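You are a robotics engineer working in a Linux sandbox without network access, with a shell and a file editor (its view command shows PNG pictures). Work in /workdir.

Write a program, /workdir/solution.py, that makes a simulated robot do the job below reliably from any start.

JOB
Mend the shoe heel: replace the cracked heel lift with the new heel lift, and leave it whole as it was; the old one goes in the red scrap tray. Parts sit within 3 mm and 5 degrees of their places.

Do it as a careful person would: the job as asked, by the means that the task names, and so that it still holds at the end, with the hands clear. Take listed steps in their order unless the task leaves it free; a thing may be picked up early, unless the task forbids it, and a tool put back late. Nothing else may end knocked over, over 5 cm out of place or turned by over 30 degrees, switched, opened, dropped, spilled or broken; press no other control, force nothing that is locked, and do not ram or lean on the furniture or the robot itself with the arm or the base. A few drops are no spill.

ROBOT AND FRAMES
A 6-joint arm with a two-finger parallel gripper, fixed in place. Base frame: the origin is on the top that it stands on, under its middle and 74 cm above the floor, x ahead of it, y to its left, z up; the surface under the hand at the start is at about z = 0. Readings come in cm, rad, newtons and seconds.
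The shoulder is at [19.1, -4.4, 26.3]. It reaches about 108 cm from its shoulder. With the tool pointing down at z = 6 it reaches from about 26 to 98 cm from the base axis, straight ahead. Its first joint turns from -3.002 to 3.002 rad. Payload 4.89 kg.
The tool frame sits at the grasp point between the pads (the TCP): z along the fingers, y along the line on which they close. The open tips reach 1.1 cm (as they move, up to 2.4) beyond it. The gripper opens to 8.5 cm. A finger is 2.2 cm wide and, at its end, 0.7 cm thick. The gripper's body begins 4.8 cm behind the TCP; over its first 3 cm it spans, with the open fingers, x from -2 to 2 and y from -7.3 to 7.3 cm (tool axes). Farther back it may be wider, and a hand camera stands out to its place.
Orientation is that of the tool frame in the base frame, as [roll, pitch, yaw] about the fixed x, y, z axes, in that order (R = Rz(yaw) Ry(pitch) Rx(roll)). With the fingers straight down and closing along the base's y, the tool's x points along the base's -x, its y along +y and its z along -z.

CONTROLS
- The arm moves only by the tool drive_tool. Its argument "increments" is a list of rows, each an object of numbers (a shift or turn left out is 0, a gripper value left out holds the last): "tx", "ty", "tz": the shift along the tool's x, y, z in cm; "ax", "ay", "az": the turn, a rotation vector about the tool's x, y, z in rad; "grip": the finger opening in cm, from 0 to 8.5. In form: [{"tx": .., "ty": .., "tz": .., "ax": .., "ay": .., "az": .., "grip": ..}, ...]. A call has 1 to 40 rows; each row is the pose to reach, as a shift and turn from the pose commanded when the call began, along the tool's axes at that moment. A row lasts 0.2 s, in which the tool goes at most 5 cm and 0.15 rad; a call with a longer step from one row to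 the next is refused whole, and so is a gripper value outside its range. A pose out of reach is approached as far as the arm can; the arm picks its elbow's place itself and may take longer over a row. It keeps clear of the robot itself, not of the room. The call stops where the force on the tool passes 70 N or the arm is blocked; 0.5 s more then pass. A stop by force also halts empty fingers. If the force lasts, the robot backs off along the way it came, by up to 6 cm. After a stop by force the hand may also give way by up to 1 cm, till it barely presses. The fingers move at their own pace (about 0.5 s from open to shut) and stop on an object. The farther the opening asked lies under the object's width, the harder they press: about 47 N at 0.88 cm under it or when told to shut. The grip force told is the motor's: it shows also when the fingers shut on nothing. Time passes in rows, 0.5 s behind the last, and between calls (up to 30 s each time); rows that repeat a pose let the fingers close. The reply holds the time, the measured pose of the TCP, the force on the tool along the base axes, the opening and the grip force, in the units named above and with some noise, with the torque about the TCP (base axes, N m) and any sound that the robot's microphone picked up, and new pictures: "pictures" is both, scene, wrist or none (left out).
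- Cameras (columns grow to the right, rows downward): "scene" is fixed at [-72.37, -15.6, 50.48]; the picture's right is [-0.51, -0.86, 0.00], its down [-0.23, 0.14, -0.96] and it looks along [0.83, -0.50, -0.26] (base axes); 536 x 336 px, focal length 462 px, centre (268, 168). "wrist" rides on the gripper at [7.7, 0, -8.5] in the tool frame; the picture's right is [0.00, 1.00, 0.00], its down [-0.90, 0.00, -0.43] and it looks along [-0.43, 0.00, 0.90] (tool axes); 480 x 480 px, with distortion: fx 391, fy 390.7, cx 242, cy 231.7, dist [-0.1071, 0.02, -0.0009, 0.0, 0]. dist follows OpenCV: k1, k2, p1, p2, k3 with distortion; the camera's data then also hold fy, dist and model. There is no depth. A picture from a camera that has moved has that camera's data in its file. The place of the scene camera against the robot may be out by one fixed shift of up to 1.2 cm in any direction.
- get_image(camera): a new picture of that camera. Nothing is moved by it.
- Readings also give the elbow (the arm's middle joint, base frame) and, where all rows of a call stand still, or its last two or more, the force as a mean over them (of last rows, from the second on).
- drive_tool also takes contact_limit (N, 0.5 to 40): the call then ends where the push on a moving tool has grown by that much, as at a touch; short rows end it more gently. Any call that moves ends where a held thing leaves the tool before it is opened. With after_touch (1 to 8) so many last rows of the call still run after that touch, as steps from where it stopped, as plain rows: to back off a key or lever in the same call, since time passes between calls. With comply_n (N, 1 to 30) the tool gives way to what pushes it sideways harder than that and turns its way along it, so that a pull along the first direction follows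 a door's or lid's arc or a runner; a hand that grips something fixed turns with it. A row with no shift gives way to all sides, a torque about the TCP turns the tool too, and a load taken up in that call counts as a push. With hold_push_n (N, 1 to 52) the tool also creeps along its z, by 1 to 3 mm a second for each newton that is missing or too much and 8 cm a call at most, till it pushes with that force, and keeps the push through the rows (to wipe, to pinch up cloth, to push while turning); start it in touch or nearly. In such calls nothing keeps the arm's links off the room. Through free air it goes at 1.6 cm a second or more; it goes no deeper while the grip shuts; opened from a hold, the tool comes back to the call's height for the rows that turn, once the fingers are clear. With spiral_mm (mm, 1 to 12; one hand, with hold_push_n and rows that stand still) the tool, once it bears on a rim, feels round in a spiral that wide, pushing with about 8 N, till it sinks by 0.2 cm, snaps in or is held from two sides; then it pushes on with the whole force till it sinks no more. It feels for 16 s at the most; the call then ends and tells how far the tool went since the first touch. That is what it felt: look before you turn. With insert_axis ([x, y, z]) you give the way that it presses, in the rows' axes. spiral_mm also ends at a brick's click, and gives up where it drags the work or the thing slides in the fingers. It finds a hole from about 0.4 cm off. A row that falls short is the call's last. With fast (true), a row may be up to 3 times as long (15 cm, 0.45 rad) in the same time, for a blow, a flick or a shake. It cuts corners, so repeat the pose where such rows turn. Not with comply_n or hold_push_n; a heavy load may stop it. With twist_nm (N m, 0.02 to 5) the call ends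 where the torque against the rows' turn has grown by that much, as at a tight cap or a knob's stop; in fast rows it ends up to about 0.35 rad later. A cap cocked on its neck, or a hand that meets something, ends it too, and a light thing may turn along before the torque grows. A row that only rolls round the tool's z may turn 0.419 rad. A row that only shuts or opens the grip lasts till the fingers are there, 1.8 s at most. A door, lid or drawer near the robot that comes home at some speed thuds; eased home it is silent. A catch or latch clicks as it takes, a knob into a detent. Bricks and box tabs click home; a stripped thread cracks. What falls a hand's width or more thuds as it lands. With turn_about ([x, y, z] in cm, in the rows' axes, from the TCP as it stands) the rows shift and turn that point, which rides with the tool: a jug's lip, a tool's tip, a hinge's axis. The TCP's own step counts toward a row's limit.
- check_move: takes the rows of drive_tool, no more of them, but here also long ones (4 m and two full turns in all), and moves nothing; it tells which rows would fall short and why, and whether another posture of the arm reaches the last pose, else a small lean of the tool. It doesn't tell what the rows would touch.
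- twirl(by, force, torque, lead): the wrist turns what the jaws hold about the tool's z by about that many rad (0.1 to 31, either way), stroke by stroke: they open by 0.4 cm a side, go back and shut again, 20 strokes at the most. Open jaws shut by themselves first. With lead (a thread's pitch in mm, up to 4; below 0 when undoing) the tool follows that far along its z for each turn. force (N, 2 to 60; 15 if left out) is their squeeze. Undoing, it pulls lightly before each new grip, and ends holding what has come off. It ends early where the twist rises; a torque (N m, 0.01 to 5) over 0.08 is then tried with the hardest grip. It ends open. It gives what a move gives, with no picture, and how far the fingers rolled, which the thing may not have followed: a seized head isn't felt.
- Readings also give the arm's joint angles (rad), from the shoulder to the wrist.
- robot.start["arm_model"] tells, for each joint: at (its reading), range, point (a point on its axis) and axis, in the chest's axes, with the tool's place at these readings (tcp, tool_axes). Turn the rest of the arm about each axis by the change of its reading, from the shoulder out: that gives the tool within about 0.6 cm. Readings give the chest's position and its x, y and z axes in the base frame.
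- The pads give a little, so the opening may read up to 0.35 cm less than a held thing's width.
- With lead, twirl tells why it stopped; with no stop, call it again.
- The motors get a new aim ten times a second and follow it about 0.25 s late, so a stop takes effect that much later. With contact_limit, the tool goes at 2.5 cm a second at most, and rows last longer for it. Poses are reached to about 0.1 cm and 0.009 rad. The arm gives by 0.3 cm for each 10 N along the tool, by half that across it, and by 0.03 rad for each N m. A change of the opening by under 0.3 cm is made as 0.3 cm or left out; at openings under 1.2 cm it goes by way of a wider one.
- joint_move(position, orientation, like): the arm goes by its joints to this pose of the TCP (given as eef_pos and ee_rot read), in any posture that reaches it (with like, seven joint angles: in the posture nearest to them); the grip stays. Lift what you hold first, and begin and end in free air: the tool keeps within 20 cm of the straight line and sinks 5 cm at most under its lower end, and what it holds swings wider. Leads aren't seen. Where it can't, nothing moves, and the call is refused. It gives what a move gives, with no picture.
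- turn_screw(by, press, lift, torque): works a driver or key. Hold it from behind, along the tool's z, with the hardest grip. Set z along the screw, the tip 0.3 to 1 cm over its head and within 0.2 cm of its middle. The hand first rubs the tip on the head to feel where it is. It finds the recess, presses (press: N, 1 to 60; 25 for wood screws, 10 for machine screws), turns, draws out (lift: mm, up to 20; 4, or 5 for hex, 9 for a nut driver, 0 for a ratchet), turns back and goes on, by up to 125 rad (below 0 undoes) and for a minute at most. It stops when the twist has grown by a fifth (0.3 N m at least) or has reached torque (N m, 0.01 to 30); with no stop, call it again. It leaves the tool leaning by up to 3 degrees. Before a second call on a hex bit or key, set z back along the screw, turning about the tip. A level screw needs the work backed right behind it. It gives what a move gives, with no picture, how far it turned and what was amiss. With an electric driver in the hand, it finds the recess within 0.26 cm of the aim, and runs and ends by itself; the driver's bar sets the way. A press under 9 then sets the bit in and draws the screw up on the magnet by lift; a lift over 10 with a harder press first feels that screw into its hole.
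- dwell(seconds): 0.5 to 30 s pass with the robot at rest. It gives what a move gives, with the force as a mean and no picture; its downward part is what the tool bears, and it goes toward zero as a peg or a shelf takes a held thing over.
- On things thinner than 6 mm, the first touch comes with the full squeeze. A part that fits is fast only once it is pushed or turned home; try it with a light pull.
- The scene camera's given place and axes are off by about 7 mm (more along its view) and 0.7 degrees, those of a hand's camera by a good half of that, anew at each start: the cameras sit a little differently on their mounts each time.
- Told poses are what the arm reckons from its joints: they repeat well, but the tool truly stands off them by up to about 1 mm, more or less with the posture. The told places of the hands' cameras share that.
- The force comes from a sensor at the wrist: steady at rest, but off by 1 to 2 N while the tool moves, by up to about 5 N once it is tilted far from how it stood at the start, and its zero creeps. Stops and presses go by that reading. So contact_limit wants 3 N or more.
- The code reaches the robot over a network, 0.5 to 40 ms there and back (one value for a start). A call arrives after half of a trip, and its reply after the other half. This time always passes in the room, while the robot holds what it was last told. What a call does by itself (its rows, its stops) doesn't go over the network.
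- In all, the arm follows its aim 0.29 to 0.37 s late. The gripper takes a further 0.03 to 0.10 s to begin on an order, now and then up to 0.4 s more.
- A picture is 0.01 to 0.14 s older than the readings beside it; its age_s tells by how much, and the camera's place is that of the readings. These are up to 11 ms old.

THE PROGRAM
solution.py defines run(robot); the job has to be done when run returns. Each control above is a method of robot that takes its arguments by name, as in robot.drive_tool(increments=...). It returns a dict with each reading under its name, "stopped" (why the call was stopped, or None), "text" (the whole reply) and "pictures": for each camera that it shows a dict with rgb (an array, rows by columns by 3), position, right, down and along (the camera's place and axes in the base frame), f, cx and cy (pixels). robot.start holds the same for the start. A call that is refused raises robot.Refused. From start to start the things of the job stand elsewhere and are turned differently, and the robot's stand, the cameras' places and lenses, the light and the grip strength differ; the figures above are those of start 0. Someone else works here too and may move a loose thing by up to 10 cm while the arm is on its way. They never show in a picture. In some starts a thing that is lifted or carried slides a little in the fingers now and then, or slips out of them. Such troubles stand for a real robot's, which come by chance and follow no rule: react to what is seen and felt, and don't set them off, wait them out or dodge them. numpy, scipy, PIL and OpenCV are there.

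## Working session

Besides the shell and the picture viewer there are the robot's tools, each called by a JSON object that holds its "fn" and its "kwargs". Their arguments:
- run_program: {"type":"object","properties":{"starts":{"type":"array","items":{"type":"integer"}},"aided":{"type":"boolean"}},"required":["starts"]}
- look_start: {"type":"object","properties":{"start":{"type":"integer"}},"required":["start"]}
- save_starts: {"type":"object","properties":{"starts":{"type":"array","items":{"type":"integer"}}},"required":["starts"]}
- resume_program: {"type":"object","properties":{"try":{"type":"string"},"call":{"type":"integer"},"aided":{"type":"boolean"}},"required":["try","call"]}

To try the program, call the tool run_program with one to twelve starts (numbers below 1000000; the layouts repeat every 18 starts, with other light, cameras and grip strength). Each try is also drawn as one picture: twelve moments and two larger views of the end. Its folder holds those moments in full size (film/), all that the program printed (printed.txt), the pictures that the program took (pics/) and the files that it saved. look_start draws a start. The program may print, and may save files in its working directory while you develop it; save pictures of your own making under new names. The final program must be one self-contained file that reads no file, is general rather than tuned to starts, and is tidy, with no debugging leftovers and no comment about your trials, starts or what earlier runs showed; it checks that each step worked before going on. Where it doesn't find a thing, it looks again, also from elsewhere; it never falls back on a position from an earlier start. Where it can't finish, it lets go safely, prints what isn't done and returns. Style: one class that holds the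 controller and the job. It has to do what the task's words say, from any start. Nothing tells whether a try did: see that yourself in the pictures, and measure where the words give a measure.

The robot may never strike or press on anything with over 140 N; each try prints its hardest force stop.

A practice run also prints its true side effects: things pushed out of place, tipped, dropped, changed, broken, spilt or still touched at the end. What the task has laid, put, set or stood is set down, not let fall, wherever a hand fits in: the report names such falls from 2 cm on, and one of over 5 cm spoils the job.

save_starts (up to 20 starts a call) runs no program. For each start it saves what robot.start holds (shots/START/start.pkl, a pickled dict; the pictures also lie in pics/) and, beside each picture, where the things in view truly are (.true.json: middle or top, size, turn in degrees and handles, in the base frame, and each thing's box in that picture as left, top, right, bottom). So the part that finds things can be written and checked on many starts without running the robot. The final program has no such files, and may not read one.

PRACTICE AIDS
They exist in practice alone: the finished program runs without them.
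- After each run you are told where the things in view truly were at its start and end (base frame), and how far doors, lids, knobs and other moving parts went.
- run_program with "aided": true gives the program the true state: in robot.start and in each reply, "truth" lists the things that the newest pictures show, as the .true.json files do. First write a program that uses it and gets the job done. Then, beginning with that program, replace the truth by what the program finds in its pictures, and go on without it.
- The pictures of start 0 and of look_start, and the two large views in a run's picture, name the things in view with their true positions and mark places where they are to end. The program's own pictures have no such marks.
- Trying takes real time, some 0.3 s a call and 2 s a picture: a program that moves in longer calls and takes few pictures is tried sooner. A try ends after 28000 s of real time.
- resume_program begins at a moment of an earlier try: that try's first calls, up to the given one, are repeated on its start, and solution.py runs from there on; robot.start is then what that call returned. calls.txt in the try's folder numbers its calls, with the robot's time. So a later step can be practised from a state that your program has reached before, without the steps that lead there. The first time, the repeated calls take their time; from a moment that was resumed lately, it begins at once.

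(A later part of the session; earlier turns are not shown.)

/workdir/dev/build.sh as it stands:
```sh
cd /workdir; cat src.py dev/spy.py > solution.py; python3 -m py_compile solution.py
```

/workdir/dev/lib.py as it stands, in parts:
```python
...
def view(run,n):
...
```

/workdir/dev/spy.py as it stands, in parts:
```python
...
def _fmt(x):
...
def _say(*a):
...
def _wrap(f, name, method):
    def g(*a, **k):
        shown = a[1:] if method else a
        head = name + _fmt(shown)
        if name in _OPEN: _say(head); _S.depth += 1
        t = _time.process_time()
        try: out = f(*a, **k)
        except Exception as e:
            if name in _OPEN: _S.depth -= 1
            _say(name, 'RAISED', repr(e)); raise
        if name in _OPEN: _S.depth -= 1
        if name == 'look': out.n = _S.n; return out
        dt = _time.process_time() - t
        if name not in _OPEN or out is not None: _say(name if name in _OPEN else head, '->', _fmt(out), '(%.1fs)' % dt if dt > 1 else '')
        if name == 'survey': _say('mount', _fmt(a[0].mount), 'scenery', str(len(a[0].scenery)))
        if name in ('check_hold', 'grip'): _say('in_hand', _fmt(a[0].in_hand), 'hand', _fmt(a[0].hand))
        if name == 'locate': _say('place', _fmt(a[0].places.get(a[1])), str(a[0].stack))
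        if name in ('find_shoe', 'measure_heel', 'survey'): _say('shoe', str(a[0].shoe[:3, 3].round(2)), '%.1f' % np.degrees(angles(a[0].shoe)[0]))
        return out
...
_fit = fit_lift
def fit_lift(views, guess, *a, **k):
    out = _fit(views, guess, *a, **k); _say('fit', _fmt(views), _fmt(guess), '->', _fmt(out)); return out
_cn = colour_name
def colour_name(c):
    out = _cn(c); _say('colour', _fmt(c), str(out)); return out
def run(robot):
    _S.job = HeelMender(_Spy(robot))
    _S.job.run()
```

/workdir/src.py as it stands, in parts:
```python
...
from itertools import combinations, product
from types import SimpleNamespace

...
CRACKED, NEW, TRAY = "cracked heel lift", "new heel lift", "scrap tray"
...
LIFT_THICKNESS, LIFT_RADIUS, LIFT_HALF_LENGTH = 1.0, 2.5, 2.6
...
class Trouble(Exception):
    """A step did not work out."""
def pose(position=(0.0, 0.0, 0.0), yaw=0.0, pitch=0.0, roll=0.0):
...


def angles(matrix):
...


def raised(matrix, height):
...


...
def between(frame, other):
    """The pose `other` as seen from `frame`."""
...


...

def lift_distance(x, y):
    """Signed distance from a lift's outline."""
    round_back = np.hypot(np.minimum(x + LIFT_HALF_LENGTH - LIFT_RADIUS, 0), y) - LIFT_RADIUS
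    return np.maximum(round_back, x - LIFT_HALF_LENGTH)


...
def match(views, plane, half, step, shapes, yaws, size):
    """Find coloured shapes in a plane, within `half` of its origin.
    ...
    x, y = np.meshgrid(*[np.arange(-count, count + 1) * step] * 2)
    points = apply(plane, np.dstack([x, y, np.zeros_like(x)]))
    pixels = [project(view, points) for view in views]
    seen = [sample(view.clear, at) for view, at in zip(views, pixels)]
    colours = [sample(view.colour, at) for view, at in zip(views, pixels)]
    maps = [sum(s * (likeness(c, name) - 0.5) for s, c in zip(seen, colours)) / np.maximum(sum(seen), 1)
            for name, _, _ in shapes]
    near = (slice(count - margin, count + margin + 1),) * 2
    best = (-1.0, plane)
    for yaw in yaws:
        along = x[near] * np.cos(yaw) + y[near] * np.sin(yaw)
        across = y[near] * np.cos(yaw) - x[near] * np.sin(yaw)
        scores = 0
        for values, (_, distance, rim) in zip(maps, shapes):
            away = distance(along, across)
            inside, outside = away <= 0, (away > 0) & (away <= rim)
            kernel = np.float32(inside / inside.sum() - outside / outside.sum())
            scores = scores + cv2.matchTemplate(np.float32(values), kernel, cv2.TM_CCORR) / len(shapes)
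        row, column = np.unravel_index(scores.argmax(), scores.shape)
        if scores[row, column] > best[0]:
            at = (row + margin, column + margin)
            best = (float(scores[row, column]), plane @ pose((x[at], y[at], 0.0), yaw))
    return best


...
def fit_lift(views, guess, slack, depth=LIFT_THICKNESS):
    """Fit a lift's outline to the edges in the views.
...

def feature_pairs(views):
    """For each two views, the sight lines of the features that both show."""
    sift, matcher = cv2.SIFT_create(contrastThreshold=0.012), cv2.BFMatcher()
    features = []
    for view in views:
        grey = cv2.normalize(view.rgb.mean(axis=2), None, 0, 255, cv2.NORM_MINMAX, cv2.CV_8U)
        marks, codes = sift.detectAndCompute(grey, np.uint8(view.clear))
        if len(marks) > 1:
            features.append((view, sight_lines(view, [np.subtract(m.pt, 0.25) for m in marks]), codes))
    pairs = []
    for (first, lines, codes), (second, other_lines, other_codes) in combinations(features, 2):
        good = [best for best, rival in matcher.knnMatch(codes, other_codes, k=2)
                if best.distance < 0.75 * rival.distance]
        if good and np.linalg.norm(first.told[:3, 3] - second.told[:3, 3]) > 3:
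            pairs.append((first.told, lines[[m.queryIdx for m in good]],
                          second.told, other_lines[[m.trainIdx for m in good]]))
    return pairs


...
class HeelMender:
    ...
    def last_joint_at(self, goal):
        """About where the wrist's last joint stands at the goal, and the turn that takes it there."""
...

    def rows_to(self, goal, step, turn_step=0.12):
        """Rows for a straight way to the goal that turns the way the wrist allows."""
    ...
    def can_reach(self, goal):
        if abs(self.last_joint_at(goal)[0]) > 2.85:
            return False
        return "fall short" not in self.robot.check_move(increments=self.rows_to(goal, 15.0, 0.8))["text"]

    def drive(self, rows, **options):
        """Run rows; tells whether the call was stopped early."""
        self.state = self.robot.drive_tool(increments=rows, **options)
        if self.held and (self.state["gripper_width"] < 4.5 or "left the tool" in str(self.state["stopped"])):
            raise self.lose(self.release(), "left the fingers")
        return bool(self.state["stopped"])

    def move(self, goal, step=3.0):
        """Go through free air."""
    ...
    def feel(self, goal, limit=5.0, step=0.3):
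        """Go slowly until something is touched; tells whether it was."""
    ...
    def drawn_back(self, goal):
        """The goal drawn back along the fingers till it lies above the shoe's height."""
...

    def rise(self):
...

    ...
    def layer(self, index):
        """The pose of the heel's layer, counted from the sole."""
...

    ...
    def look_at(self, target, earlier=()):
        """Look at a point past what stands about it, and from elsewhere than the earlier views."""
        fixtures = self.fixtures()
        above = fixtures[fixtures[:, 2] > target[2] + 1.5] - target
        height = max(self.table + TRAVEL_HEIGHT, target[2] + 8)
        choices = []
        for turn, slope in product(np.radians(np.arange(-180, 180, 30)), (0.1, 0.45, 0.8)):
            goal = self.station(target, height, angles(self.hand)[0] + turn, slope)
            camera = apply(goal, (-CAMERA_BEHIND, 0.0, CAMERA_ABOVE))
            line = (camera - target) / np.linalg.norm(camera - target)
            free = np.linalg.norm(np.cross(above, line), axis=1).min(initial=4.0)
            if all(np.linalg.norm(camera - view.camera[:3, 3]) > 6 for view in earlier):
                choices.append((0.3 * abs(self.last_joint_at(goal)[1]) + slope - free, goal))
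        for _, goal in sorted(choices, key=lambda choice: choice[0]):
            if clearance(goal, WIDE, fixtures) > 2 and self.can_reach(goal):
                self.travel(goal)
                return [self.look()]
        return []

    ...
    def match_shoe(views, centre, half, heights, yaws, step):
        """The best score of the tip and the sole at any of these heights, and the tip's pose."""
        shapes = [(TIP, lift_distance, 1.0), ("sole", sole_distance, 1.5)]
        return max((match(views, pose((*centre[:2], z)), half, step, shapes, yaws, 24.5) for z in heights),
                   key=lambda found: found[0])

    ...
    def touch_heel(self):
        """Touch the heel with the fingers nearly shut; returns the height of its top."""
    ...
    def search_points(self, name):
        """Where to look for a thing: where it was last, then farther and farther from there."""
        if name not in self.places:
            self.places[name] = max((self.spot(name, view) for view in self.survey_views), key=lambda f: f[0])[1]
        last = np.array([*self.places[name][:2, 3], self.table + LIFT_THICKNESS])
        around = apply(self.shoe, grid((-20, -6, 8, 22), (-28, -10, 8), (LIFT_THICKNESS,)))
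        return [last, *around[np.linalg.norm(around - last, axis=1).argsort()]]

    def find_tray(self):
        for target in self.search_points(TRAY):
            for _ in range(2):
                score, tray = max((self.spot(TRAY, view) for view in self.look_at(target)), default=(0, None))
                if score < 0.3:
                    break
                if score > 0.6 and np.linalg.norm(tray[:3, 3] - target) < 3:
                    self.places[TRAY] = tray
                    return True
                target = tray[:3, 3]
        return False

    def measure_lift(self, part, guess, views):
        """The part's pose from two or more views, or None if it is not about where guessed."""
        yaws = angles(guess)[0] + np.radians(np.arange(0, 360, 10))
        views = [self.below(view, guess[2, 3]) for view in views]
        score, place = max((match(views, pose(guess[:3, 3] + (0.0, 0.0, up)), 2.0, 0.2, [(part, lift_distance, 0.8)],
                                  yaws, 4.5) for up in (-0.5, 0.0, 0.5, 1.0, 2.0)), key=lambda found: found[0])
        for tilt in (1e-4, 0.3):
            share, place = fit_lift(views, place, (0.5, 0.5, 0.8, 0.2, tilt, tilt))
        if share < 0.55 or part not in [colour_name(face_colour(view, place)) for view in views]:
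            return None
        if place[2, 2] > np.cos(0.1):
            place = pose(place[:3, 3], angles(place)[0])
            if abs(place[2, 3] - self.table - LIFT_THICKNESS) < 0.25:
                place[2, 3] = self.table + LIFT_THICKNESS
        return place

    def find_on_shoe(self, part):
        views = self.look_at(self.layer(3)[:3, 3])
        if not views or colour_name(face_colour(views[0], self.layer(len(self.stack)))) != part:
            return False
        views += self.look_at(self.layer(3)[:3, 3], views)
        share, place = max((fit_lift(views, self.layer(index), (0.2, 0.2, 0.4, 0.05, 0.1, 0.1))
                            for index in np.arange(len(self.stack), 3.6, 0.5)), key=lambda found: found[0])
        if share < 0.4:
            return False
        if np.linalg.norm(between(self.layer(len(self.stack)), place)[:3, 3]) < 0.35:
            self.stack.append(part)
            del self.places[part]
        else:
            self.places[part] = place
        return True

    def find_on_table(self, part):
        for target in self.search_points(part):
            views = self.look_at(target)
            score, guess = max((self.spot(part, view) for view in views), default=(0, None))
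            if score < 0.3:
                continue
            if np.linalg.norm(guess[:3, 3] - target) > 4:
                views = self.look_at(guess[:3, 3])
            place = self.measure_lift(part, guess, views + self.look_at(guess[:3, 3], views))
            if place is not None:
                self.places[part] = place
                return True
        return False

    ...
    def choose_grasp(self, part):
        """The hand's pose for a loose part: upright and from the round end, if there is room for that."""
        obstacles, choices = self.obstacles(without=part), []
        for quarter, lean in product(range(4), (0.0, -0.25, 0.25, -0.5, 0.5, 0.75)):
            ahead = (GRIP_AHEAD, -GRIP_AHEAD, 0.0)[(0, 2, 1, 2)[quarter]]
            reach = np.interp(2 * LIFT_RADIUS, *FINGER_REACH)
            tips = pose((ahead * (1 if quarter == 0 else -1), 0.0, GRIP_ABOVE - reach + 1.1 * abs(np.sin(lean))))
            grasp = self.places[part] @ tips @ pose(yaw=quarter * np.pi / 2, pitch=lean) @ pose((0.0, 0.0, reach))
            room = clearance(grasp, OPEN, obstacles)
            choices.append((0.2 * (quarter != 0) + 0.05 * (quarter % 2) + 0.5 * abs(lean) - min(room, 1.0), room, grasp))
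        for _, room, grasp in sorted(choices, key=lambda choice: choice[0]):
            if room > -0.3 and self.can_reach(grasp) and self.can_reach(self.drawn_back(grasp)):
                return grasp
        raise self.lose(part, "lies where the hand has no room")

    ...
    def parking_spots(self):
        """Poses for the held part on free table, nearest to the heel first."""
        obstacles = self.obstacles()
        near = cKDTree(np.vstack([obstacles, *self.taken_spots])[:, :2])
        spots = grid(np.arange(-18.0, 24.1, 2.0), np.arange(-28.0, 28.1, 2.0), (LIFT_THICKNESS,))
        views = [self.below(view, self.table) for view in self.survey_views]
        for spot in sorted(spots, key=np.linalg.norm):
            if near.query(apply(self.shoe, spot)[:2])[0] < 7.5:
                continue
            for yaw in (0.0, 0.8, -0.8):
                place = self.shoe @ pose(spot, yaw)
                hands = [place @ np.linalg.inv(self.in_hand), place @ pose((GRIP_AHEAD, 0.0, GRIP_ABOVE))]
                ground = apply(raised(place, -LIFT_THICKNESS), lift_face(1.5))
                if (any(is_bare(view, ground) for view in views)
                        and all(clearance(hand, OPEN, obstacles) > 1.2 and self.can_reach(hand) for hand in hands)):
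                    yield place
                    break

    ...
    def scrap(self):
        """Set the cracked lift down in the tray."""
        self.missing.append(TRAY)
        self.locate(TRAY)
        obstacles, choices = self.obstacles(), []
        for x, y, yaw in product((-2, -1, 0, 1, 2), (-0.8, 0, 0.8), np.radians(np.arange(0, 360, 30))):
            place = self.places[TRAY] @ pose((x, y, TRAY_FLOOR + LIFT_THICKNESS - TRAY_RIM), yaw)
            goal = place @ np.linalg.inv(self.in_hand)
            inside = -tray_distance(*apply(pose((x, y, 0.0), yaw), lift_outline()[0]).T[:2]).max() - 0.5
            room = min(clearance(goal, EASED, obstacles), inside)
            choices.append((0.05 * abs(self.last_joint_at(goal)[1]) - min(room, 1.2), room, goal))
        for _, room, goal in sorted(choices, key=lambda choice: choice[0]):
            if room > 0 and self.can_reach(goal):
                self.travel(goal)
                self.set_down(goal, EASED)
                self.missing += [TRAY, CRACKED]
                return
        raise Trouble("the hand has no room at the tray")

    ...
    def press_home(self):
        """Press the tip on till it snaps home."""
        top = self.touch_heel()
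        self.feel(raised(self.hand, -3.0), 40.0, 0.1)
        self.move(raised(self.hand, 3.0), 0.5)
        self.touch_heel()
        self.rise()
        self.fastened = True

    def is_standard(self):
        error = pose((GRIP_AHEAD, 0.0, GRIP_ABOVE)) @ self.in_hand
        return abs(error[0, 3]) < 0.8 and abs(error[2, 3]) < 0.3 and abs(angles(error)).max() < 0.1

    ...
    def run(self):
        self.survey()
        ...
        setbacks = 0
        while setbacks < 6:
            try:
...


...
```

```bash
cd /workdir && python3 - <<'E'
s=open('src.py').read()
s=s.replace('''def feature_pairs(views):''','''def fit_resting(views, guess):
    """Fit a lift that lies flat, or tilted if that fits clearly better."""
    share, flat = fit_lift(views, guess, (0.5, 0.5, 0.8, 0.2, 1e-4, 1e-4))
    if share > 0.88:
        return share, flat
    tilted = best(fit_lift(views, flat @ pose(pitch=pitch, roll=roll), (0.5, 0.5, 0.8, 0.2, 0.3, 0.3))
                  for pitch, roll in product((-0.3, 0.0, 0.3), repeat=2))
    return tilted if tilted[0] > share + 0.12 else (share, flat)


def feature_pairs(views):''')
s=s.replace('''def lift_distance(x, y):''','''def best(scored):
    """The (score, result) pair with the highest score."""
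    return max(scored, key=itemgetter(0), default=(0.0, None))


def ranked(costed):
    """The results of (cost, result) pairs, cheapest first."""
    return [result for _, result in sorted(costed, key=itemgetter(0))]


def lift_distance(x, y):''')
s=s.replace("from types import","from operator import itemgetter\nfrom types import")
s=s.replace('''    best = (-1.0, plane)
    for yaw in yaws:''','''    found = []
    for yaw in yaws:''').replace('''        if scores[row, column] > best[0]:
            at = (row + margin, column + margin)
            best = (float(scores[row, column]), plane @ pose((x[at], y[at], 0.0), yaw))
    return best
''','''        at = (row + margin, column + margin)
        found.append((float(scores[row, column]), plane @ pose((x[at], y[at], 0.0), yaw)))
    return best(found)
''')
s=s.replace('''        good = [best for best, rival in matcher.knnMatch(codes, other_codes, k=2)
                if best.distance < 0.75 * rival.distance]''','''        good = [nearest for nearest, rival in matcher.knnMatch(codes, other_codes, k=2)
                if nearest.distance < 0.75 * rival.distance]''')
s=s.replace('''        return max((match(views, pose((*centre[:2], z)), half, step, shapes, yaws, 24.5) for z in heights),
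                   key=lambda found: found[0])''','''        return best(match(views, pose((*centre[:2], z)), half, step, shapes, yaws, 24.5) for z in heights)''')
s=s.replace('''        return "fall short" not in self.robot.check_move(increments=self.rows_to(goal, 15.0, 0.8))["text"]
''','''        rows = self.rows_to(goal, 15.0, 0.8)
        if self.shoe is not None:
            rows = self.rows_to(raised(self.drawn_back(goal), 0.5), 15.0, 0.8) + rows[-1:]
        return "fall short" not in self.robot.check_move(increments=rows)["text"]
''')
s=s.replace('''        if self.held and (self.state["gripper_width"]''','''        self.fastened |= "snap" in self.state["text"]
        if self.held and (self.state["gripper_width"]''')
s=s.replace('''            if all(np.linalg.norm(camera - view.camera[:3, 3]) > 6 for view in earlier):
                choices.append((0.3 * abs(self.last_joint_at(goal)[1]) + slope - free, goal))
        for _, goal in sorted(choices, key=lambda choice: choice[0]):''','''            if all(np.linalg.norm(camera - view.camera[:3, 3]) > 0.5 * (camera - target)[2] for view in earlier):
                choices.append((0.3 * abs(self.last_joint_at(goal)[1]) + slope - free, goal))
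        for goal in ranked(choices):''')
s=s.replace('''max((self.spot(name, view) for view in self.survey_views), key=lambda f: f[0])[1]''','''best(self.spot(name, view) for view in self.survey_views)[1]''')
s=s.replace('''max((self.spot(TRAY, view) for view in self.look_at(target)), default=(0, None))''','''best(self.spot(TRAY, view) for view in self.look_at(target))''')
s=s.replace('''max((self.spot(part, view) for view in views), default=(0, None))''','''best(self.spot(part, view) for view in views)''')
s=s.replace('''        score, place = max((match(views, pose(guess[:3, 3] + (0.0, 0.0, up)), 2.0, 0.2, [(part, lift_distance, 0.8)],
                                  yaws, 4.5) for up in (-0.5, 0.0, 0.5, 1.0, 2.0)), key=lambda found: found[0])
        for tilt in (1e-4, 0.3):
            share, place = fit_lift(views, place, (0.5, 0.5, 0.8, 0.2, tilt, tilt))
''','''        _, place = best(match(views, pose(guess[:3, 3] + (0.0, 0.0, up)), 2.0, 0.2, [(part, lift_distance, 0.8)],
                              yaws, 4.5) for up in (-0.5, 0.0, 0.5, 1.0, 2.0))
        share, place = fit_resting(views, raised(place, 0.4))
''')
s=s.replace('''        if place[2, 2] > np.cos(0.1):
            place = pose(place[:3, 3], angles(place)[0])
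            if abs(place[2, 3] - self.table - LIFT_THICKNESS) < 0.25:
                place[2, 3] = self.table + LIFT_THICKNESS
''','''        if abs(place[2, 3] - self.table - LIFT_THICKNESS) < 0.2:
            place = pose((*place[:2, 3], self.table + LIFT_THICKNESS), angles(place)[0])
''')
s=s.replace('''        share, place = max((fit_lift(views, self.layer(index), (0.2, 0.2, 0.4, 0.05, 0.1, 0.1))
                            for index in np.arange(len(self.stack), 3.6, 0.5)), key=lambda found: found[0])
''','''        _, place = best(fit_lift(views, self.layer(index), (0.2, 0.2, 0.2, 0.05, 1e-4, 1e-4))
                        for index in np.arange(len(self.stack), 3.6, 0.5))
        share, place = fit_resting(views, place)
''')
s=s.replace('''            choices.append((0.2 * (quarter != 0) + 0.05 * (quarter % 2) + 0.5 * abs(lean) - min(room, 1.0), room, grasp))
        for _, room, grasp in sorted(choices, key=lambda choice: choice[0]):
            if room > -0.3 and self.can_reach(grasp) and self.can_reach(self.drawn_back(grasp)):
''','''            if room > -0.3:
                choices.append((0.2 * (quarter != 0) + 0.05 * (quarter % 2) + 0.5 * abs(lean) - min(room, 1.0), grasp))
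        for grasp in ranked(choices):
            if self.can_reach(grasp):
''')
s=s.replace('''            choices.append((0.05 * abs(self.last_joint_at(goal)[1]) - min(room, 1.2), room, goal))
        for _, room, goal in sorted(choices, key=lambda choice: choice[0]):
            if room > 0 and self.can_reach(goal):
''','''            if room > 0:
                choices.append((0.05 * abs(self.last_joint_at(goal)[1]) - min(room, 1.2), goal))
        for goal in ranked(choices):
            if self.can_reach(goal):
''')
s=s.replace('''        for spot in sorted(spots, key=np.linalg.norm):
''','''        outward = between(self.shoe, np.eye(4))[:3, 3]
        for spot in ranked((np.linalg.norm(spot) + 0.4 * np.linalg.norm(spot - outward), spot) for spot in spots):
''').replace("outward = between(self.shoe, np.eye(4))","base = between(self.shoe, np.eye(4))").replace("spot - outward","spot - base")
s=s.replace('''        top = self.touch_heel()
        self.feel(raised(self.hand, -3.0), 40.0, 0.1)
        self.move(raised(self.hand, 3.0), 0.5)
        self.touch_heel()
        self.rise()
        self.fastened = True
''','''        top = self.touch_heel()
        for _ in range(8):
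            if self.fastened or self.state["wrist_force"][2] > 50:
                break
            self.drive([{"tz": 0.1 * row} for row in range(1, 5)])
        self.touch_heel()
        self.rise()
        if not self.fastened:
            raise Trouble("the tip did not snap home")
''')
s=s.replace("while setbacks < 6:","while setbacks < 8:")
open('src.py','w').write(s)
s=open('dev/spy.py').read()
s=s.replace("""out = _fit(views, guess, *a, **k); _say('fit', _fmt(views), _fmt(guess), '->', _fmt(out)); return out""","""out = _fit(views, guess, *a, **k)
    if len(views) == 1: _say('fit', _fmt(views), _fmt(guess), '->', _fmt(out))
    return out
_fr = fit_resting
def fit_resting(views, guess):
    out = _fr(views, guess); _say('rest', _fmt(views), _fmt(guess), '->', _fmt(out)); return out""")
s=s.replace("""        if name == 'look': out.n""","""        if name == 'spot' and a[2].n < 34: return out
        if name == 'look': out.n""")
open('dev/spy.py','w').write(s)
E
sh dev/build.sh
```

```text
(no output)
```

{"fn": "run_program", "kwargs": {"starts": [0,1,2,3,4,5], "aided": true}}

```text
start 0: the program ran to its end; ended at 530 s after 508 calls; force stops 0; side effects: none; picture: runs/011_start0/film.png
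truly, at the start (base frame, cm): new heel lift middle [23.6, -54.1, 0.5], turned 148.0 degrees; pale heel lift middle [30.9, -60.9, 13.3], turned -90.0 degrees; dark heel lift middle [30.9, -60.9, 14.3], turned -90.0 degrees; black rubber heel tip middle [30.9, -60.9, 15.3], turned -90.0 degrees; cracked heel lift middle [30.9, -60.9, 12.3], turned -90.0 degrees; heel scrap top [20.4, -78.0, 0.4], turned -90.0 degrees
truly, at the end (base frame, cm): new heel lift middle [23.6, -54.1, 0.5], turned 148.0 degrees; pale heel lift middle [16.8, -62.8, 0.5], turned -90.0 degrees; dark heel lift middle [20.9, -42.9, 0.5], turned -90.0 degrees; black rubber heel tip middle [31.2, -46.6, 0.5], turned -90.0 degrees; cracked heel lift middle [19.8, -77.8, 0.9], turned -30.0 degrees; heel scrap top [20.4, -78.0, 0.4], turned -90.0 degrees; leaflet middle [51.5, -60.3, 13.3], turned -74.0 degrees; letter s type middle [32.1, -27.7, 2.0], turned -90.0 degrees; letter l type middle [37.5, -22.3, 2.0], turned -90.0 degrees; letter e type middle [26.7, -27.7, 2.0], turned -90.0 degrees; type board middle [29.4, -25.0, 0.6], turned -90.0 degrees; letter d type middle [26.7, -22.3, 2.0], turned -90.0 degrees; letter o type middle [21.3, -27.7, 2.0], turned -90.0 degrees; letter m type middle [21.3, -22.3, 2.0], turned -90.0 degrees; leaflet middle [58.3, 0.0, 13.3], turned -90.0 degrees
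the rubber heel tip left the fingers
the scrap tray was not found
the scrap tray was not found
the scrap tray was not found
the scrap tray was not found
the scrap tray was not found
the scrap tray was not found
the scrap tray was not found

start 1: the program ran to its end; ended at 668 s after 787 calls; force stops 0; side effects: none; picture: runs/011_start1/film.png
truly, at the start (base frame, cm): new heel lift middle [80.1, -30.2, 14.5], turned -119.0 degrees; pale heel lift middle [70.7, -43.7, 27.3], turned -135.0 degrees; dark heel lift middle [70.7, -43.7, 28.3], turned -135.0 degrees; black rubber heel tip middle [70.7, -43.7, 29.3], turned -135.0 degrees; cracked heel lift middle [70.7, -43.7, 26.3], turned -135.0 degrees; heel scrap top [51.2, -48.4, 14.4], turned -135.0 degrees; red scrap tray middle [51.2, -48.4, 15.2], turned -135.0 degrees
truly, at the end (base frame, cm): new heel lift middle [80.1, -30.2, 14.5], turned -119.0 degrees; pale heel lift middle [55.3, -28.1, 14.5], turned -135.0 degrees; dark heel lift middle [66.5, -28.3, 14.5], turned -135.0 degrees; black rubber heel tip middle [60.9, -36.6, 14.5], turned -135.0 degrees; cracked heel lift middle [50.8, -47.6, 14.9], turned -75.0 degrees; heel scrap top [51.2, -48.4, 14.4], turned -135.0 degrees; letter e type middle [91.2, -17.3, 16.0], turned -135.0 degrees; letter o type middle [87.4, -13.4, 16.0], turned -135.0 degrees; letter s type middle [95.0, -21.1, 16.0], turned -135.0 degrees; letter d type middle [95.0, -13.4, 16.0], turned -135.0 degrees; type board middle [95.0, -17.3, 14.6], turned -135.0 degrees; letter m type middle [91.2, -9.6, 16.0], turned -135.0 degrees; blank type space middle [98.9, -17.3, 15.8], turned -135.0 degrees; letter l type middle [102.7, -21.1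, 16.0], turned -135.0 degrees; leaflet middle [77.7, -63.4, 27.3], turned -133.0 degrees
the scrap tray was not found
the scrap tray was not found
the scrap tray was not found
the scrap tray was not found
the scrap tray was not found
the scrap tray was not found
the scrap tray was not found
the scrap tray was not found

start 2: the program ran to its end; ended at 532 s after 371 calls; force stops 0; side effects: none; picture: runs/011_start2/film.png
truly, at the start (base frame, cm): new heel lift middle [46.1, -35.2, 0.5], turned 81.0 degrees; pale heel lift middle [64.9, -28.3, 13.3], turned -45.0 degrees; dark heel lift middle [64.9, -28.3, 14.3], turned -45.0 degrees; black rubber heel tip middle [64.9, -28.3, 15.3], turned -45.0 degrees; cracked heel lift middle [64.9, -28.3, 12.3], turned -45.0 degrees; heel scrap top [69.6, -47.8, 0.4], turned -45.0 degrees
truly, at the end (base frame, cm): new heel lift middle [64.9, -28.3, 12.3], turned -45.0 degrees; pale heel lift middle [64.9, -28.3, 13.3], turned -45.0 degrees; dark heel lift middle [64.9, -28.3, 14.3], turned -45.0 degrees; black rubber heel tip middle [64.9, -28.3, 15.3], turned -45.0 degrees; cracked heel lift middle [69.1, -48.3, 0.9], turned 15.0 degrees; heel scrap top [69.6, -47.8, 0.4], turned -45.0 degrees; leaflet middle [78.1, -8.6, 13.3], turned -40.0 degrees; red scrap tray middle [69.6, -47.8, 1.2], turned -45.0 degrees; type board middle [38.5, -4.0, 0.6], turned -45.0 degrees
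the scrap tray was not found
the scrap tray was not found
the dark heel lift is not where it was

start 3: the program ran to its end; ended at 507 s after 498 calls; force stops 0; side effects: none; picture: runs/011_start3/film.png
truly, at the start (base frame, cm): new heel lift middle [19.9, -46.0, 0.5], turned -168.0 degrees; pale heel lift middle [30.9, -60.9, 13.3], turned -90.0 degrees; dark heel lift middle [30.9, -60.9, 14.3], turned -90.0 degrees; black rubber heel tip middle [30.9, -60.9, 15.3], turned -90.0 degrees; cracked heel lift middle [30.9, -60.9, 12.3], turned -90.0 degrees; letter s type middle [32.1, -27.7, 2.0], turned -90.0 degrees; letter l type middle [37.5, -22.3, 2.0], turned -90.0 degrees; blank type space middle [32.1, -22.3, 1.8], turned -90.0 degrees; letter e type middle [26.7, -27.7, 2.0], turned -90.0 degrees; letter d type middle [26.7, -22.3, 2.0], turned -90.0 degrees; type board middle [29.4, -25.0, 0.6], turned -90.0 degrees; letter o type middle [21.3, -27.7, 2.0], turned -90.0 degrees; letter m type middle [21.3, -22.3, 2.0], turned -90.0 degrees; black end stop middle [35.9, -11.2, 0.6], turned -90.0 degrees; brass thumb nut middle [35.9, -3.5, 0.6], turned -90.0 degrees
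truly, at the end (base frame, cm): new heel lift middle [19.9, -46.0, 0.5], turned -168.0 degrees; dark heel lift middle [19.0, -56.9, 0.5], turned -90.0 degrees; black rubber heel tip middle [31.1, -48.8, 0.5], turned -90.0 degrees; cracked heel lift middle [19.7, -77.9, 0.9], turned -33.0 degrees; letter s type middle [32.1, -27.7, 2.0], turned -90.0 degrees; letter l type middle [37.5, -22.3, 2.0], turned -90.0 degrees; leaflet middle [54.0, -64.8, 13.3], turned -89.0 degrees; letter e type middle [26.7, -27.7, 2.0], turned -90.0 degrees; type board middle [29.4, -25.0, 0.6], turned -90.0 degrees; black end stop middle [35.9, -11.2, 0.6], turned -90.0 degrees; brass thumb nut middle [35.9, -3.5, 0.6], turned -90.0 degrees
the rubber heel tip left the fingers
the scrap tray was not found
the scrap tray was not found
the scrap tray was not found
the scrap tray was not found
the scrap tray was not found
the scrap tray was not found
the scrap tray was not found

start 4: the program ran to its end; ended at 575 s after 540 calls; force stops 0; side effects: none; picture: runs/011_start4/film.png
truly, at the start (base frame, cm): new heel lift middle [49.4, -22.2, 0.5], turned -117.0 degrees; pale heel lift middle [57.8, -28.3, 13.3], turned -45.0 degrees; dark heel lift middle [57.8, -28.3, 14.3], turned -45.0 degrees; black rubber heel tip middle [57.8, -28.3, 15.3], turned -45.0 degrees; cracked heel lift middle [57.8, -28.3, 12.3], turned -45.0 degrees; heel scrap top [62.5, -47.8, 0.4], turned -45.0 degrees
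truly, at the end (base frame, cm): new heel lift middle [49.4, -22.2, 0.5], turned -117.0 degrees; pale heel lift middle [49.2, -11.3, 0.5], turned -45.0 degrees; dark heel lift middle [38.0, -22.6, 0.5], turned -45.0 degrees; black rubber heel tip middle [45.0, -32.5, 0.5], turned -45.0 degrees; cracked heel lift middle [61.9, -48.4, 0.9], turned 15.0 degrees; heel scrap top [62.5, -47.8, 0.4], turned -45.0 degrees; leaflet middle [72.0, -10.5, 13.3], turned -47.0 degrees; type board middle [31.4, -4.0, 0.6], turned -45.0 degrees
the scrap tray was not found
the scrap tray was not found
the scrap tray was not found
the scrap tray was not found
the scrap tray was not found
the scrap tray was not found
the scrap tray was not found
the scrap tray was not found

start 5: the program ran to its end; ended at 547 s after 501 calls; force stops 0; side effects: none; picture: runs/011_start5/film.png
truly, at the start (base frame, cm): new heel lift middle [53.0, -18.9, 14.5], turned -152.0 degrees; pale heel lift middle [67.2, -33.1, 27.3], turned -135.0 degrees; dark heel lift middle [67.2, -33.1, 28.3], turned -135.0 degrees; black rubber heel tip middle [67.2, -33.1, 29.3], turned -135.0 degrees; cracked heel lift middle [67.2, -33.1, 26.3], turned -135.0 degrees; heel scrap top [47.7, -37.8, 14.4], turned -135.0 degrees
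truly, at the end (base frame, cm): new heel lift middle [53.0, -18.9, 14.5], turned -152.0 degrees; pale heel lift middle [43.3, -23.1, 14.5], turned -135.0 degrees; dark heel lift middle [74.3, -23.2, 14.5], turned -135.0 degrees; black rubber heel tip middle [64.5, -19.0, 14.5], turned -135.0 degrees; cracked heel lift middle [47.0, -37.1, 14.9], turned -75.0 degrees; heel scrap top [47.7, -37.8, 14.4], turned -135.0 degrees; letter s type middle [91.5, -10.4, 16.0], turned -135.0 degrees; letter e type middle [87.7, -6.6, 16.0], turned -135.0 degrees; letter l type middle [99.1, -10.4, 16.0], turned -135.0 degrees; blank type space middle [95.3, -6.6, 15.8], turned -135.0 degrees; type board middle [91.5, -6.6, 14.6], turned -135.0 degrees; letter d type middle [91.5, -2.8, 16.0], turned -135.0 degrees; letter o type middle [83.9, -2.8, 16.0], turned -135.0 degrees; letter m type middle [87.7, 1.0, 16.0], turned -135.0 degrees; black end stop middle [105.8, -1.5, 14.6], turned -135.0 degrees; leaflet middle [76.8, -53.8, 27.3], turned -134.0 degrees
the scrap tray was not found
the scrap tray was not found
the scrap tray was not found
the scrap tray was not found
the scrap tray was not found
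the scrap tray was not found
the scrap tray was not found
the scrap tray was not found
```

```bash
cd /workdir; for s in 0 3; do echo == $s; grep -n -A22 "left the tool" runs/011_start$s/log.txt | cut -c1-170 | head -30; done; echo; grep -h -A12 "set_down -> cracked" runs/011_start{0,1}/log.txt | cut -c1-150
```

```text
== 0
54: 54    78      * drive_tool S[-13.43 -0.03 7.56|-0.3 -0.5 -0.3] F [0.4, 0.3, -0.3] w 4.0 0.0 ['stopped in row 27: the held thing left the tool; the commanded pose is']
55- 54    78  set_down RAISED Trouble('the rubber heel tip left the fingers')
56- 54    78 park RAISED Trouble('the rubber heel tip left the fingers')
57- 54    78 locate(rubber heel tip)
58- 56    83  find_on_table(rubber heel tip)
59- 59    84      TRUTH black rubber heel tip S[-14.31 0.23 1.00|0.1 -0.0 0.0] tilt 0
60- 59    84   look_at([ 30.99 -46.85   0.99]) -> (view59) 
61- 59    84   spot(rubber heel tip, view59) -> (0.87, S[-14.24 0.25 1.00|0.1 -0.0 0.0]) 
62- 62    87   look_at([ 31.22 -46.67   1.  ], (view59)) -> (view62) 
63- 62    87   measure_lift(rubber heel tip, S[-14.24 0.25 1.00|0.1 -0.0 0.0], (view59, view62))
64- 62    87    rest (view59, view62) S[-14.24 0.25 0.90|0.1 -0.0 0.0] -> (1.00, S[-14.23 0.29 0.97|0.1 -0.0 0.0])
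65- 62    87    colour [ 0.01 -0.02 -1.4 ] rubber heel tip
66- 62    87    colour [ 0.01 -0.02 -1.29] rubber heel tip
67- 62    87   measure_lift -> S[-14.23 0.29 1.00|0.1 -0.0 0.0] 
68- 62    87  find_on_table -> True 
69- 62    87 place S[-14.23 0.29 1.00|0.1 -0.0 0.0] ['cracked heel lift', 'pale heel lift', 'dark heel lift']
70- 62    87 take_off()
71- 65    91  colour [ 0.33  0.25 -1.63] dark heel lift
72- 67    95  grip(dark heel lift, S[-0.00 -0.00 14.80|-0.0 0.0 -0.0]) -> None 
73- 67    95  in_hand B[-0.74 -0.01 -1.46|-0.3 -0.1 0.1] hand S[0.74 0.01 16.26|0.3 0.1 -0.1]
74- 69    99 park()
75- 73   101     TRUE IN HAND B[-0.77 0.03 -1.42|-0.2 -0.4 0.0] tilt 1
76- 73   101  check_hold(view73)
== 3
54: 54    80      * drive_tool S[-11.39 0.07 4.07|0.3 -1.0 0.1] F [0.1, 0.0, 0.4] w 4.03 0.0 ['stopped in row 34: the held thing left the tool; the commanded pose is']
55- 54    80  set_down RAISED Trouble('the rubber heel tip left the fingers')
56- 54    80 park RAISED Trouble('the rubber heel tip left the fingers')
57- 54    80 locate(rubber heel tip)
58- 56    84  find_on_table(rubber heel tip)
59- 59    86      TRUTH black rubber heel tip S[-12.16 0.22 1.01|-0.0 -0.0 0.0] tilt 0
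60- 59    86   look_at([ 30.9  -48.94   0.98]) -> (view59) 
61- 59    86   spot(rubber heel tip, view59) -> (0.89, S[-12.11 0.23 1.00|-0.0 -0.0 0.0]) 
62- 62    88   look_at([ 31.12 -48.85   0.98], (view59)) -> (view62) 
63- 62    88   measure_lift(rubber heel tip, S[-12.11 0.23 1.00|-0.0 -0.0 0.0], (view59, view62))
64- 62    88    rest (view59, view62) S[-12.31 0.03 1.40|-0.0 -0.0 0.0] -> (1.00, S[-12.17 0.12 1.02|-0.0 -0.0 0.0])
65- 62    88    colour [ 0.01 -0.02 -1.4 ] rubber heel tip
66- 62    88    colour [ 0.01 -0.03 -1.32] rubber heel tip
67- 62    88   measure_lift -> S[-12.17 0.12 1.00|-0.0 -0.0 0.0] 
68- 62    88  find_on_table -> True 
69- 62    88 place S[-12.17 0.12 1.00|-0.0 -0.0 0.0] ['cracked heel lift', 'pale heel lift', 'dark heel lift']
70- 62    88 take_off()
71- 65    93  colour [ 0.35  0.26 -1.61] dark heel lift
72- 67    97  grip(dark heel lift, S[-0.00 -0.00 14.80|0.0 0.0 0.0]) -> None 
73- 67    97  in_hand B[-0.74 -0.01 -1.40|-0.3 -0.0 -0.2] hand S[0.74 0.01 16.21|0.3 -0.0 0.2]
74- 69   100 park()
75- 73   102     TRUE IN HAND B[-0.80 -0.01 -1.34|-0.3 0.1 -0.4] tilt 0
76- 73   102  check_hold(view73)

108   179  set_down -> cracked heel lift 
108   179 locate(scrap tray)
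109   181  find_tray()
112   182      TRUTH cracked heel lift S[16.91 -11.10 1.41|60.1 -0.0 -0.0] tilt 0
112   182   look_at([ 20.57 -77.79   0.99]) -> (view112) 
112   182   spot(scrap tray, view112) -> (0.54, S[17.21 -10.23 2.40|-179.9 0.0 -0.0]) 
115   184   look_at([ 20.67 -78.1    2.39]) -> (view115) 
115   184   spot(scrap tray, view115) -> (0.53, S[17.09 -10.34 2.40|177.1 0.0 -0.0]) 
118   185      TRUTH heel cement jar S[41.02 31.05 10.01|-19.9 -0.0 0.0] tilt 0
118   185   look_at([ 20.89 -82.89   0.99]) -> (view118) 
118   185   spot(scrap tray, view118) -> (0.33, S[17.30 -10.49 2.40|-176.9 0.0 0.0]) 
121   187   look_at([ 20.41 -78.19   2.39]) -> (view121) 
121   187   spot(scrap tray, view121) -> (0.54, S[17.10 -10.30 2.40|177.1 0.0 -0.0]) 
--
162   224  set_down -> cracked heel lift 
162   224 locate(scrap tray)
163   225  find_tray()
166   227      TRUTH cracked heel lift S[16.73 -11.30 1.49|60.1 -0.0 -0.0] tilt 0
166   227   look_at([ 51.3  -48.29  14.92]) -> (view166) 
166   227   spot(scrap tray, view166) -> (0.39, S[17.12 -10.50 2.40|-179.9 0.0 -0.0]) 
169   228   look_at([ 51.09 -48.44  16.32]) -> (view169) 
169   228   spot(scrap tray, view169) -> (0.36, S[17.11 -10.45 2.40|-179.9 0.0 -0.0]) 
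172   230   look_at([ 47.99 -52.24  14.91]) -> (view172) 
172   230   spot(scrap tray, view172) -> (0.26, S[43.25 -1.01 2.40|-125.9 0.0 0.0]) 
175   232   look_at([ 57.9  -42.35  14.91]) -> (view175) 
175   232   spot(scrap tray, view175) -> (0.59, S[16.85 -10.54 2.40|-179.9 0.0 -0.0]) 
178   234   look_at([ 51.26 -48.22  16.32]) -> (view178) 
```

```bash
cd /workdir && awk '/pick_up\(new/{f=1} f' runs/011_start2/log.txt | grep -v -E "check_hold|look_at" | cut -c1-190
```

```text
263   307 pick_up(new heel lift)
264   307  choose_grasp(new heel lift) -> S[-8.81 -17.65 2.38|126.1 0.0 -0.0] 
268   318  fit (view268) S[-8.40 -18.21 1.00|126.1 0.0 -0.0] -> (1.00, S[-8.45 -18.27 1.00|126.1 0.0 -0.0])
268   318  colour [ 0.49  0.48 -1.15] new heel lift
270   322  grip(new heel lift, S[-8.45 -18.27 1.00|126.1 0.0 -0.0]) -> None 
270   322  in_hand B[-0.71 -0.11 -1.35|0.2 0.0 -0.0] hand S[-8.95 -17.75 2.35|125.9 0.0 0.0]
271   326 put_on()
273   330     TRUE IN HAND B[-0.78 0.00 -1.33|-0.1 0.0 0.0] tilt 0
273   330   fit (view273) S[0.04 -7.01 19.12|0.4 0.0 -0.0] -> (0.71, S[0.08 -6.80 19.11|0.3 1.0 -0.0])
273   330  in_hand B[-0.68 0.10 -1.37|0.2 1.0 -0.0] hand S[0.76 -6.90 20.47|0.2 -0.0 -0.0]
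276   339     * drive_tool S[0.68 -0.05 14.20|-0.5 -0.9 -0.1] F [0.1, -0.4, 0.5] w 4.99 39.1 ['stopped in row 24: the force on the tool changed by as much as was ask']
278   343 pick_up(pale heel lift)
279   343  choose_grasp(pale heel lift) -> S[-17.35 -12.00 2.38|0.0 -0.0 0.0] 
283   353     TRUTH new heel lift S[-0.10 -0.04 12.84|0.1 -0.0 0.0] tilt 0
283   353  fit (view283) S[-18.05 -12.00 1.00|0.0 -0.0 0.0] -> (0.79, S[-18.08 -11.99 1.00|0.1 -0.0 0.0])
283   353  colour [ 0.17  0.3  -0.39] pale heel lift
285   357  grip(pale heel lift, S[-18.08 -11.99 1.00|0.1 -0.0 0.0]) -> None 
285   357  in_hand B[-0.71 0.01 -1.41|0.1 -0.3 0.2] hand S[-17.37 -11.99 2.40|0.0 0.3 -0.2]
286   360 put_on()
288   363     TRUE IN HAND B[-0.76 -0.01 -1.30|0.0 -0.2 0.1] tilt 0
288   363   fit (view288) S[0.03 -6.88 19.14|0.1 -0.1 0.1] -> (0.62, S[0.12 -6.81 19.13|0.1 2.0 0.1])
288   363  in_hand B[-0.62 0.07 -1.42|0.1 1.8 0.2] hand S[0.74 -6.88 20.54|0.0 0.2 -0.1]
291   370     * drive_tool S[0.63 -0.10 15.72|-0.1 -1.8 -0.4] F [1.1, -0.9, -0.1] w 4.99 39.4 ['stopped in row 17: the force on the tool changed by as much as was ask']
292   388     * drive_tool S[0.74 -0.13 15.15|-0.4 -1.2 -0.1] F [2.7, 8.2, 7.5] w 4.99 39.5 []
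295   393 pick_up(dark heel lift)
296   393  choose_grasp(dark heel lift) -> S[0.72 -12.00 2.38|0.1 -0.0 0.0] 
300   402     TRUTH new heel lift S[-0.03 -0.11 12.84|0.1 -0.0 0.0] tilt 0
300   402     TRUTH pale heel lift S[-0.03 -0.11 13.84|0.1 -0.0 0.0] tilt 0
300   402     TRUTH dark heel lift S[-5.54 -8.60 1.04|-0.9 -0.0 0.0] tilt 0
300   402  fit (view300) S[0.02 -12.00 1.00|0.1 -0.0 0.0] -> (0.00, S[0.01 -12.06 1.00|-0.8 -0.0 0.0])
300   402 pick_up RAISED Trouble('the dark heel lift is not where it was')
300   402 locate(dark heel lift)
302   406  find_on_table(dark heel lift)
305   408   spot(dark heel lift, view305) -> (0.43, S[-5.51 -8.59 1.00|-4.9 -0.0 0.0]) 
311   412   measure_lift(dark heel lift, S[-5.51 -8.59 1.00|-4.9 -0.0 0.0], (view308, view311))
311   412    rest (view308, view311) S[-5.37 -8.45 0.90|-4.9 -0.0 0.0] -> (1.00, S[-5.46 -8.48 1.00|-0.9 -0.0 0.0])
311   412    colour [ 0.33  0.24 -1.46] dark heel lift
311   412    colour [ 0.34  0.25 -1.33] dark heel lift
311   412   measure_lift -> S[-5.46 -8.48 1.00|-0.9 -0.0 0.0] 
311   412  find_on_table -> True 
311   412 place S[-5.46 -8.48 1.00|-0.9 -0.0 0.0] ['new heel lift', 'pale heel lift']
311   412 pick_up(dark heel lift)
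312   412  choose_grasp(dark heel lift) -> S[-5.46 -8.48 2.38|89.1 -0.0 -0.0] 
316   424  fit (view316) S[-5.46 -8.48 1.00|-0.9 -0.0 0.0] -> (1.00, S[-5.51 -8.50 1.00|-0.9 -0.0 -0.0])
316   424  colour [ 0.35  0.27 -1.6 ] dark heel lift
318   427  grip(dark heel lift, S[-5.51 -8.50 1.00|-0.9 -0.0 -0.0]) -> None 
318   427  in_hand B[0.01 0.04 -1.38|-89.7 0.3 0.2] hand S[-5.48 -8.51 2.38|88.9 0.2 -0.3]
319   431 park()
323   432     TRUE IN HAND B[-0.09 0.01 -1.34|-89.7 0.3 0.3] tilt 0
323   432   fit (view323) S[-6.12 -11.90 19.10|0.0 0.0 -0.1] -> (0.64, S[-6.12 -11.87 19.07|0.0 -0.2 -0.1])
323   432  in_hand B[0.04 0.03 -1.41|-89.8 0.1 0.2] hand S[-6.09 -11.90 20.48|89.8 0.3 -0.3]
323   432  set_down(S[-5.97 -12.03 2.41|89.8 0.2 -0.1], 6.60)
325   443      * drive_tool S[-5.90 -11.97 2.43|89.8 -0.1 0.0] F [0.5, 0.3, 1.1] w 5.19 43.5 ['stopped in row 14: the force on the tool changed by as much as was ask']
327   448  set_down -> dark heel lift 
327   448 pick_up(dark heel lift)
328   448  choose_grasp(dark heel lift) -> S[-5.23 -11.93 2.38|0.1 -0.0 0.0] 
332   460     TRUTH dark heel lift S[-5.89 -12.06 1.04|0.1 -0.0 0.0] tilt 0
332   460  fit (view332) S[-5.93 -11.93 1.00|0.1 -0.0 0.0] -> (1.00, S[-5.85 -11.95 1.00|0.2 -0.0 0.0])
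332   460  colour [ 0.34  0.28 -1.56] dark heel lift
334   464  grip(dark heel lift, S[-5.85 -11.95 1.00|0.2 -0.0 0.0]) -> None 
334   464  in_hand B[-0.67 0.07 -1.29|-0.1 0.0 0.1] hand S[-5.18 -12.01 2.29|0.3 -0.0 -0.1]
335   467 put_on()
337   469     TRUE IN HAND B[-0.75 -0.01 -1.20|-0.2 0.0 0.1] tilt 0
337   469   fit (view337) S[-0.02 -7.03 19.15|0.2 -0.0 0.0] -> (0.67, S[-0.03 -6.99 19.14|0.2 0.8 0.0])
337   469  in_hand B[-0.69 0.11 -1.30|-0.1 0.8 0.1] hand S[0.66 -7.09 20.44|0.3 -0.0 -0.1]
340   476     * drive_tool S[0.71 -0.13 16.10|0.3 -0.9 -0.1] F [-0.1, -0.7, 1.3] w 4.99 38.5 ['stopped in row 14: the force on the tool changed by as much as was ask']
342   479 pick_up(rubber heel tip)
343   479  choose_grasp(rubber heel tip) -> S[-11.40 -2.03 2.38|0.1 -0.0 0.0] 
347   488     TRUTH dark heel lift S[-0.03 -0.11 14.84|0.1 -0.0 0.0] tilt 0
347   488  fit (view347) S[-12.10 -2.03 1.00|0.1 -0.0 0.0] -> (1.00, S[-12.15 -2.02 1.00|0.2 -0.0 0.0])
347   488  colour [ 0.02 -0.02 -1.59] rubber heel tip
349   493  grip(rubber heel tip, S[-12.15 -2.02 1.00|0.2 -0.0 0.0]) -> None 
349   493  in_hand B[-0.75 -0.04 -1.41|-0.1 0.2 0.1] hand S[-11.40 -1.98 2.41|0.3 -0.2 -0.1]
350   497 put_on()
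352   499     TRUE IN HAND B[-0.82 -0.04 -1.38|-0.2 0.2 0.1] tilt 0
352   499   fit (view352) S[-0.03 -6.96 19.01|0.2 -0.0 0.0] -> (0.58, S[0.05 -6.83 18.95|0.2 1.9 -0.0])
352   499  in_hand B[-0.67 0.10 -1.47|-0.0 2.1 0.1] hand S[0.72 -6.92 20.42|0.3 -0.2 -0.1]
355   504     * drive_tool S[0.66 -0.12 17.47|0.3 -2.2 0.1] F [0.3, 0.2, 1.4] w 4.99 43.8 ['stopped in row 8: the force on the tool changed by as much as was aske']
357   507 press_home()
360   514     * drive_tool S[0.11 0.01 18.37|0.2 -0.1 -0.1] F [0.2, -0.3, 1.4] w 1.48 0.0 ['stopped in row 17: the force on the tool changed by as much as was ask']
360   514  touch_heel() -> 15.87 
361   515     * drive_tool S[0.13 0.02 18.35|0.2 -0.2 -0.1] F [-1.0, 0.4, 9.2] w 1.48 0.1 []
362   516     * drive_tool S[0.16 0.02 18.32|0.2 -0.3 -0.0] F [-0.7, 1.6, 17.7] w 1.48 0.0 []
363   518     * drive_tool S[0.16 0.03 18.31|0.2 -0.3 -0.0] F [-2.6, 2.8, 24.5] w 1.48 0.3 []
364   519     * drive_tool S[0.17 0.03 18.29|0.2 -0.3 -0.0] F [-4.6, 4.4, 33.1] w 1.52 1.7 []
365   521     * drive_tool S[0.11 0.05 18.18|0.2 -0.2 -0.1] F [-7.9, 6.8, 40.6] w 1.56 3.0 ['heard: snap']
370   530     * drive_tool S[0.02 0.01 18.25|0.2 -0.1 -0.1] F [0.3, -0.3, 1.1] w 1.48 0.1 ['stopped in row 18: the force on the tool changed by as much as was ask']
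370   530  touch_heel() -> 15.74 
```

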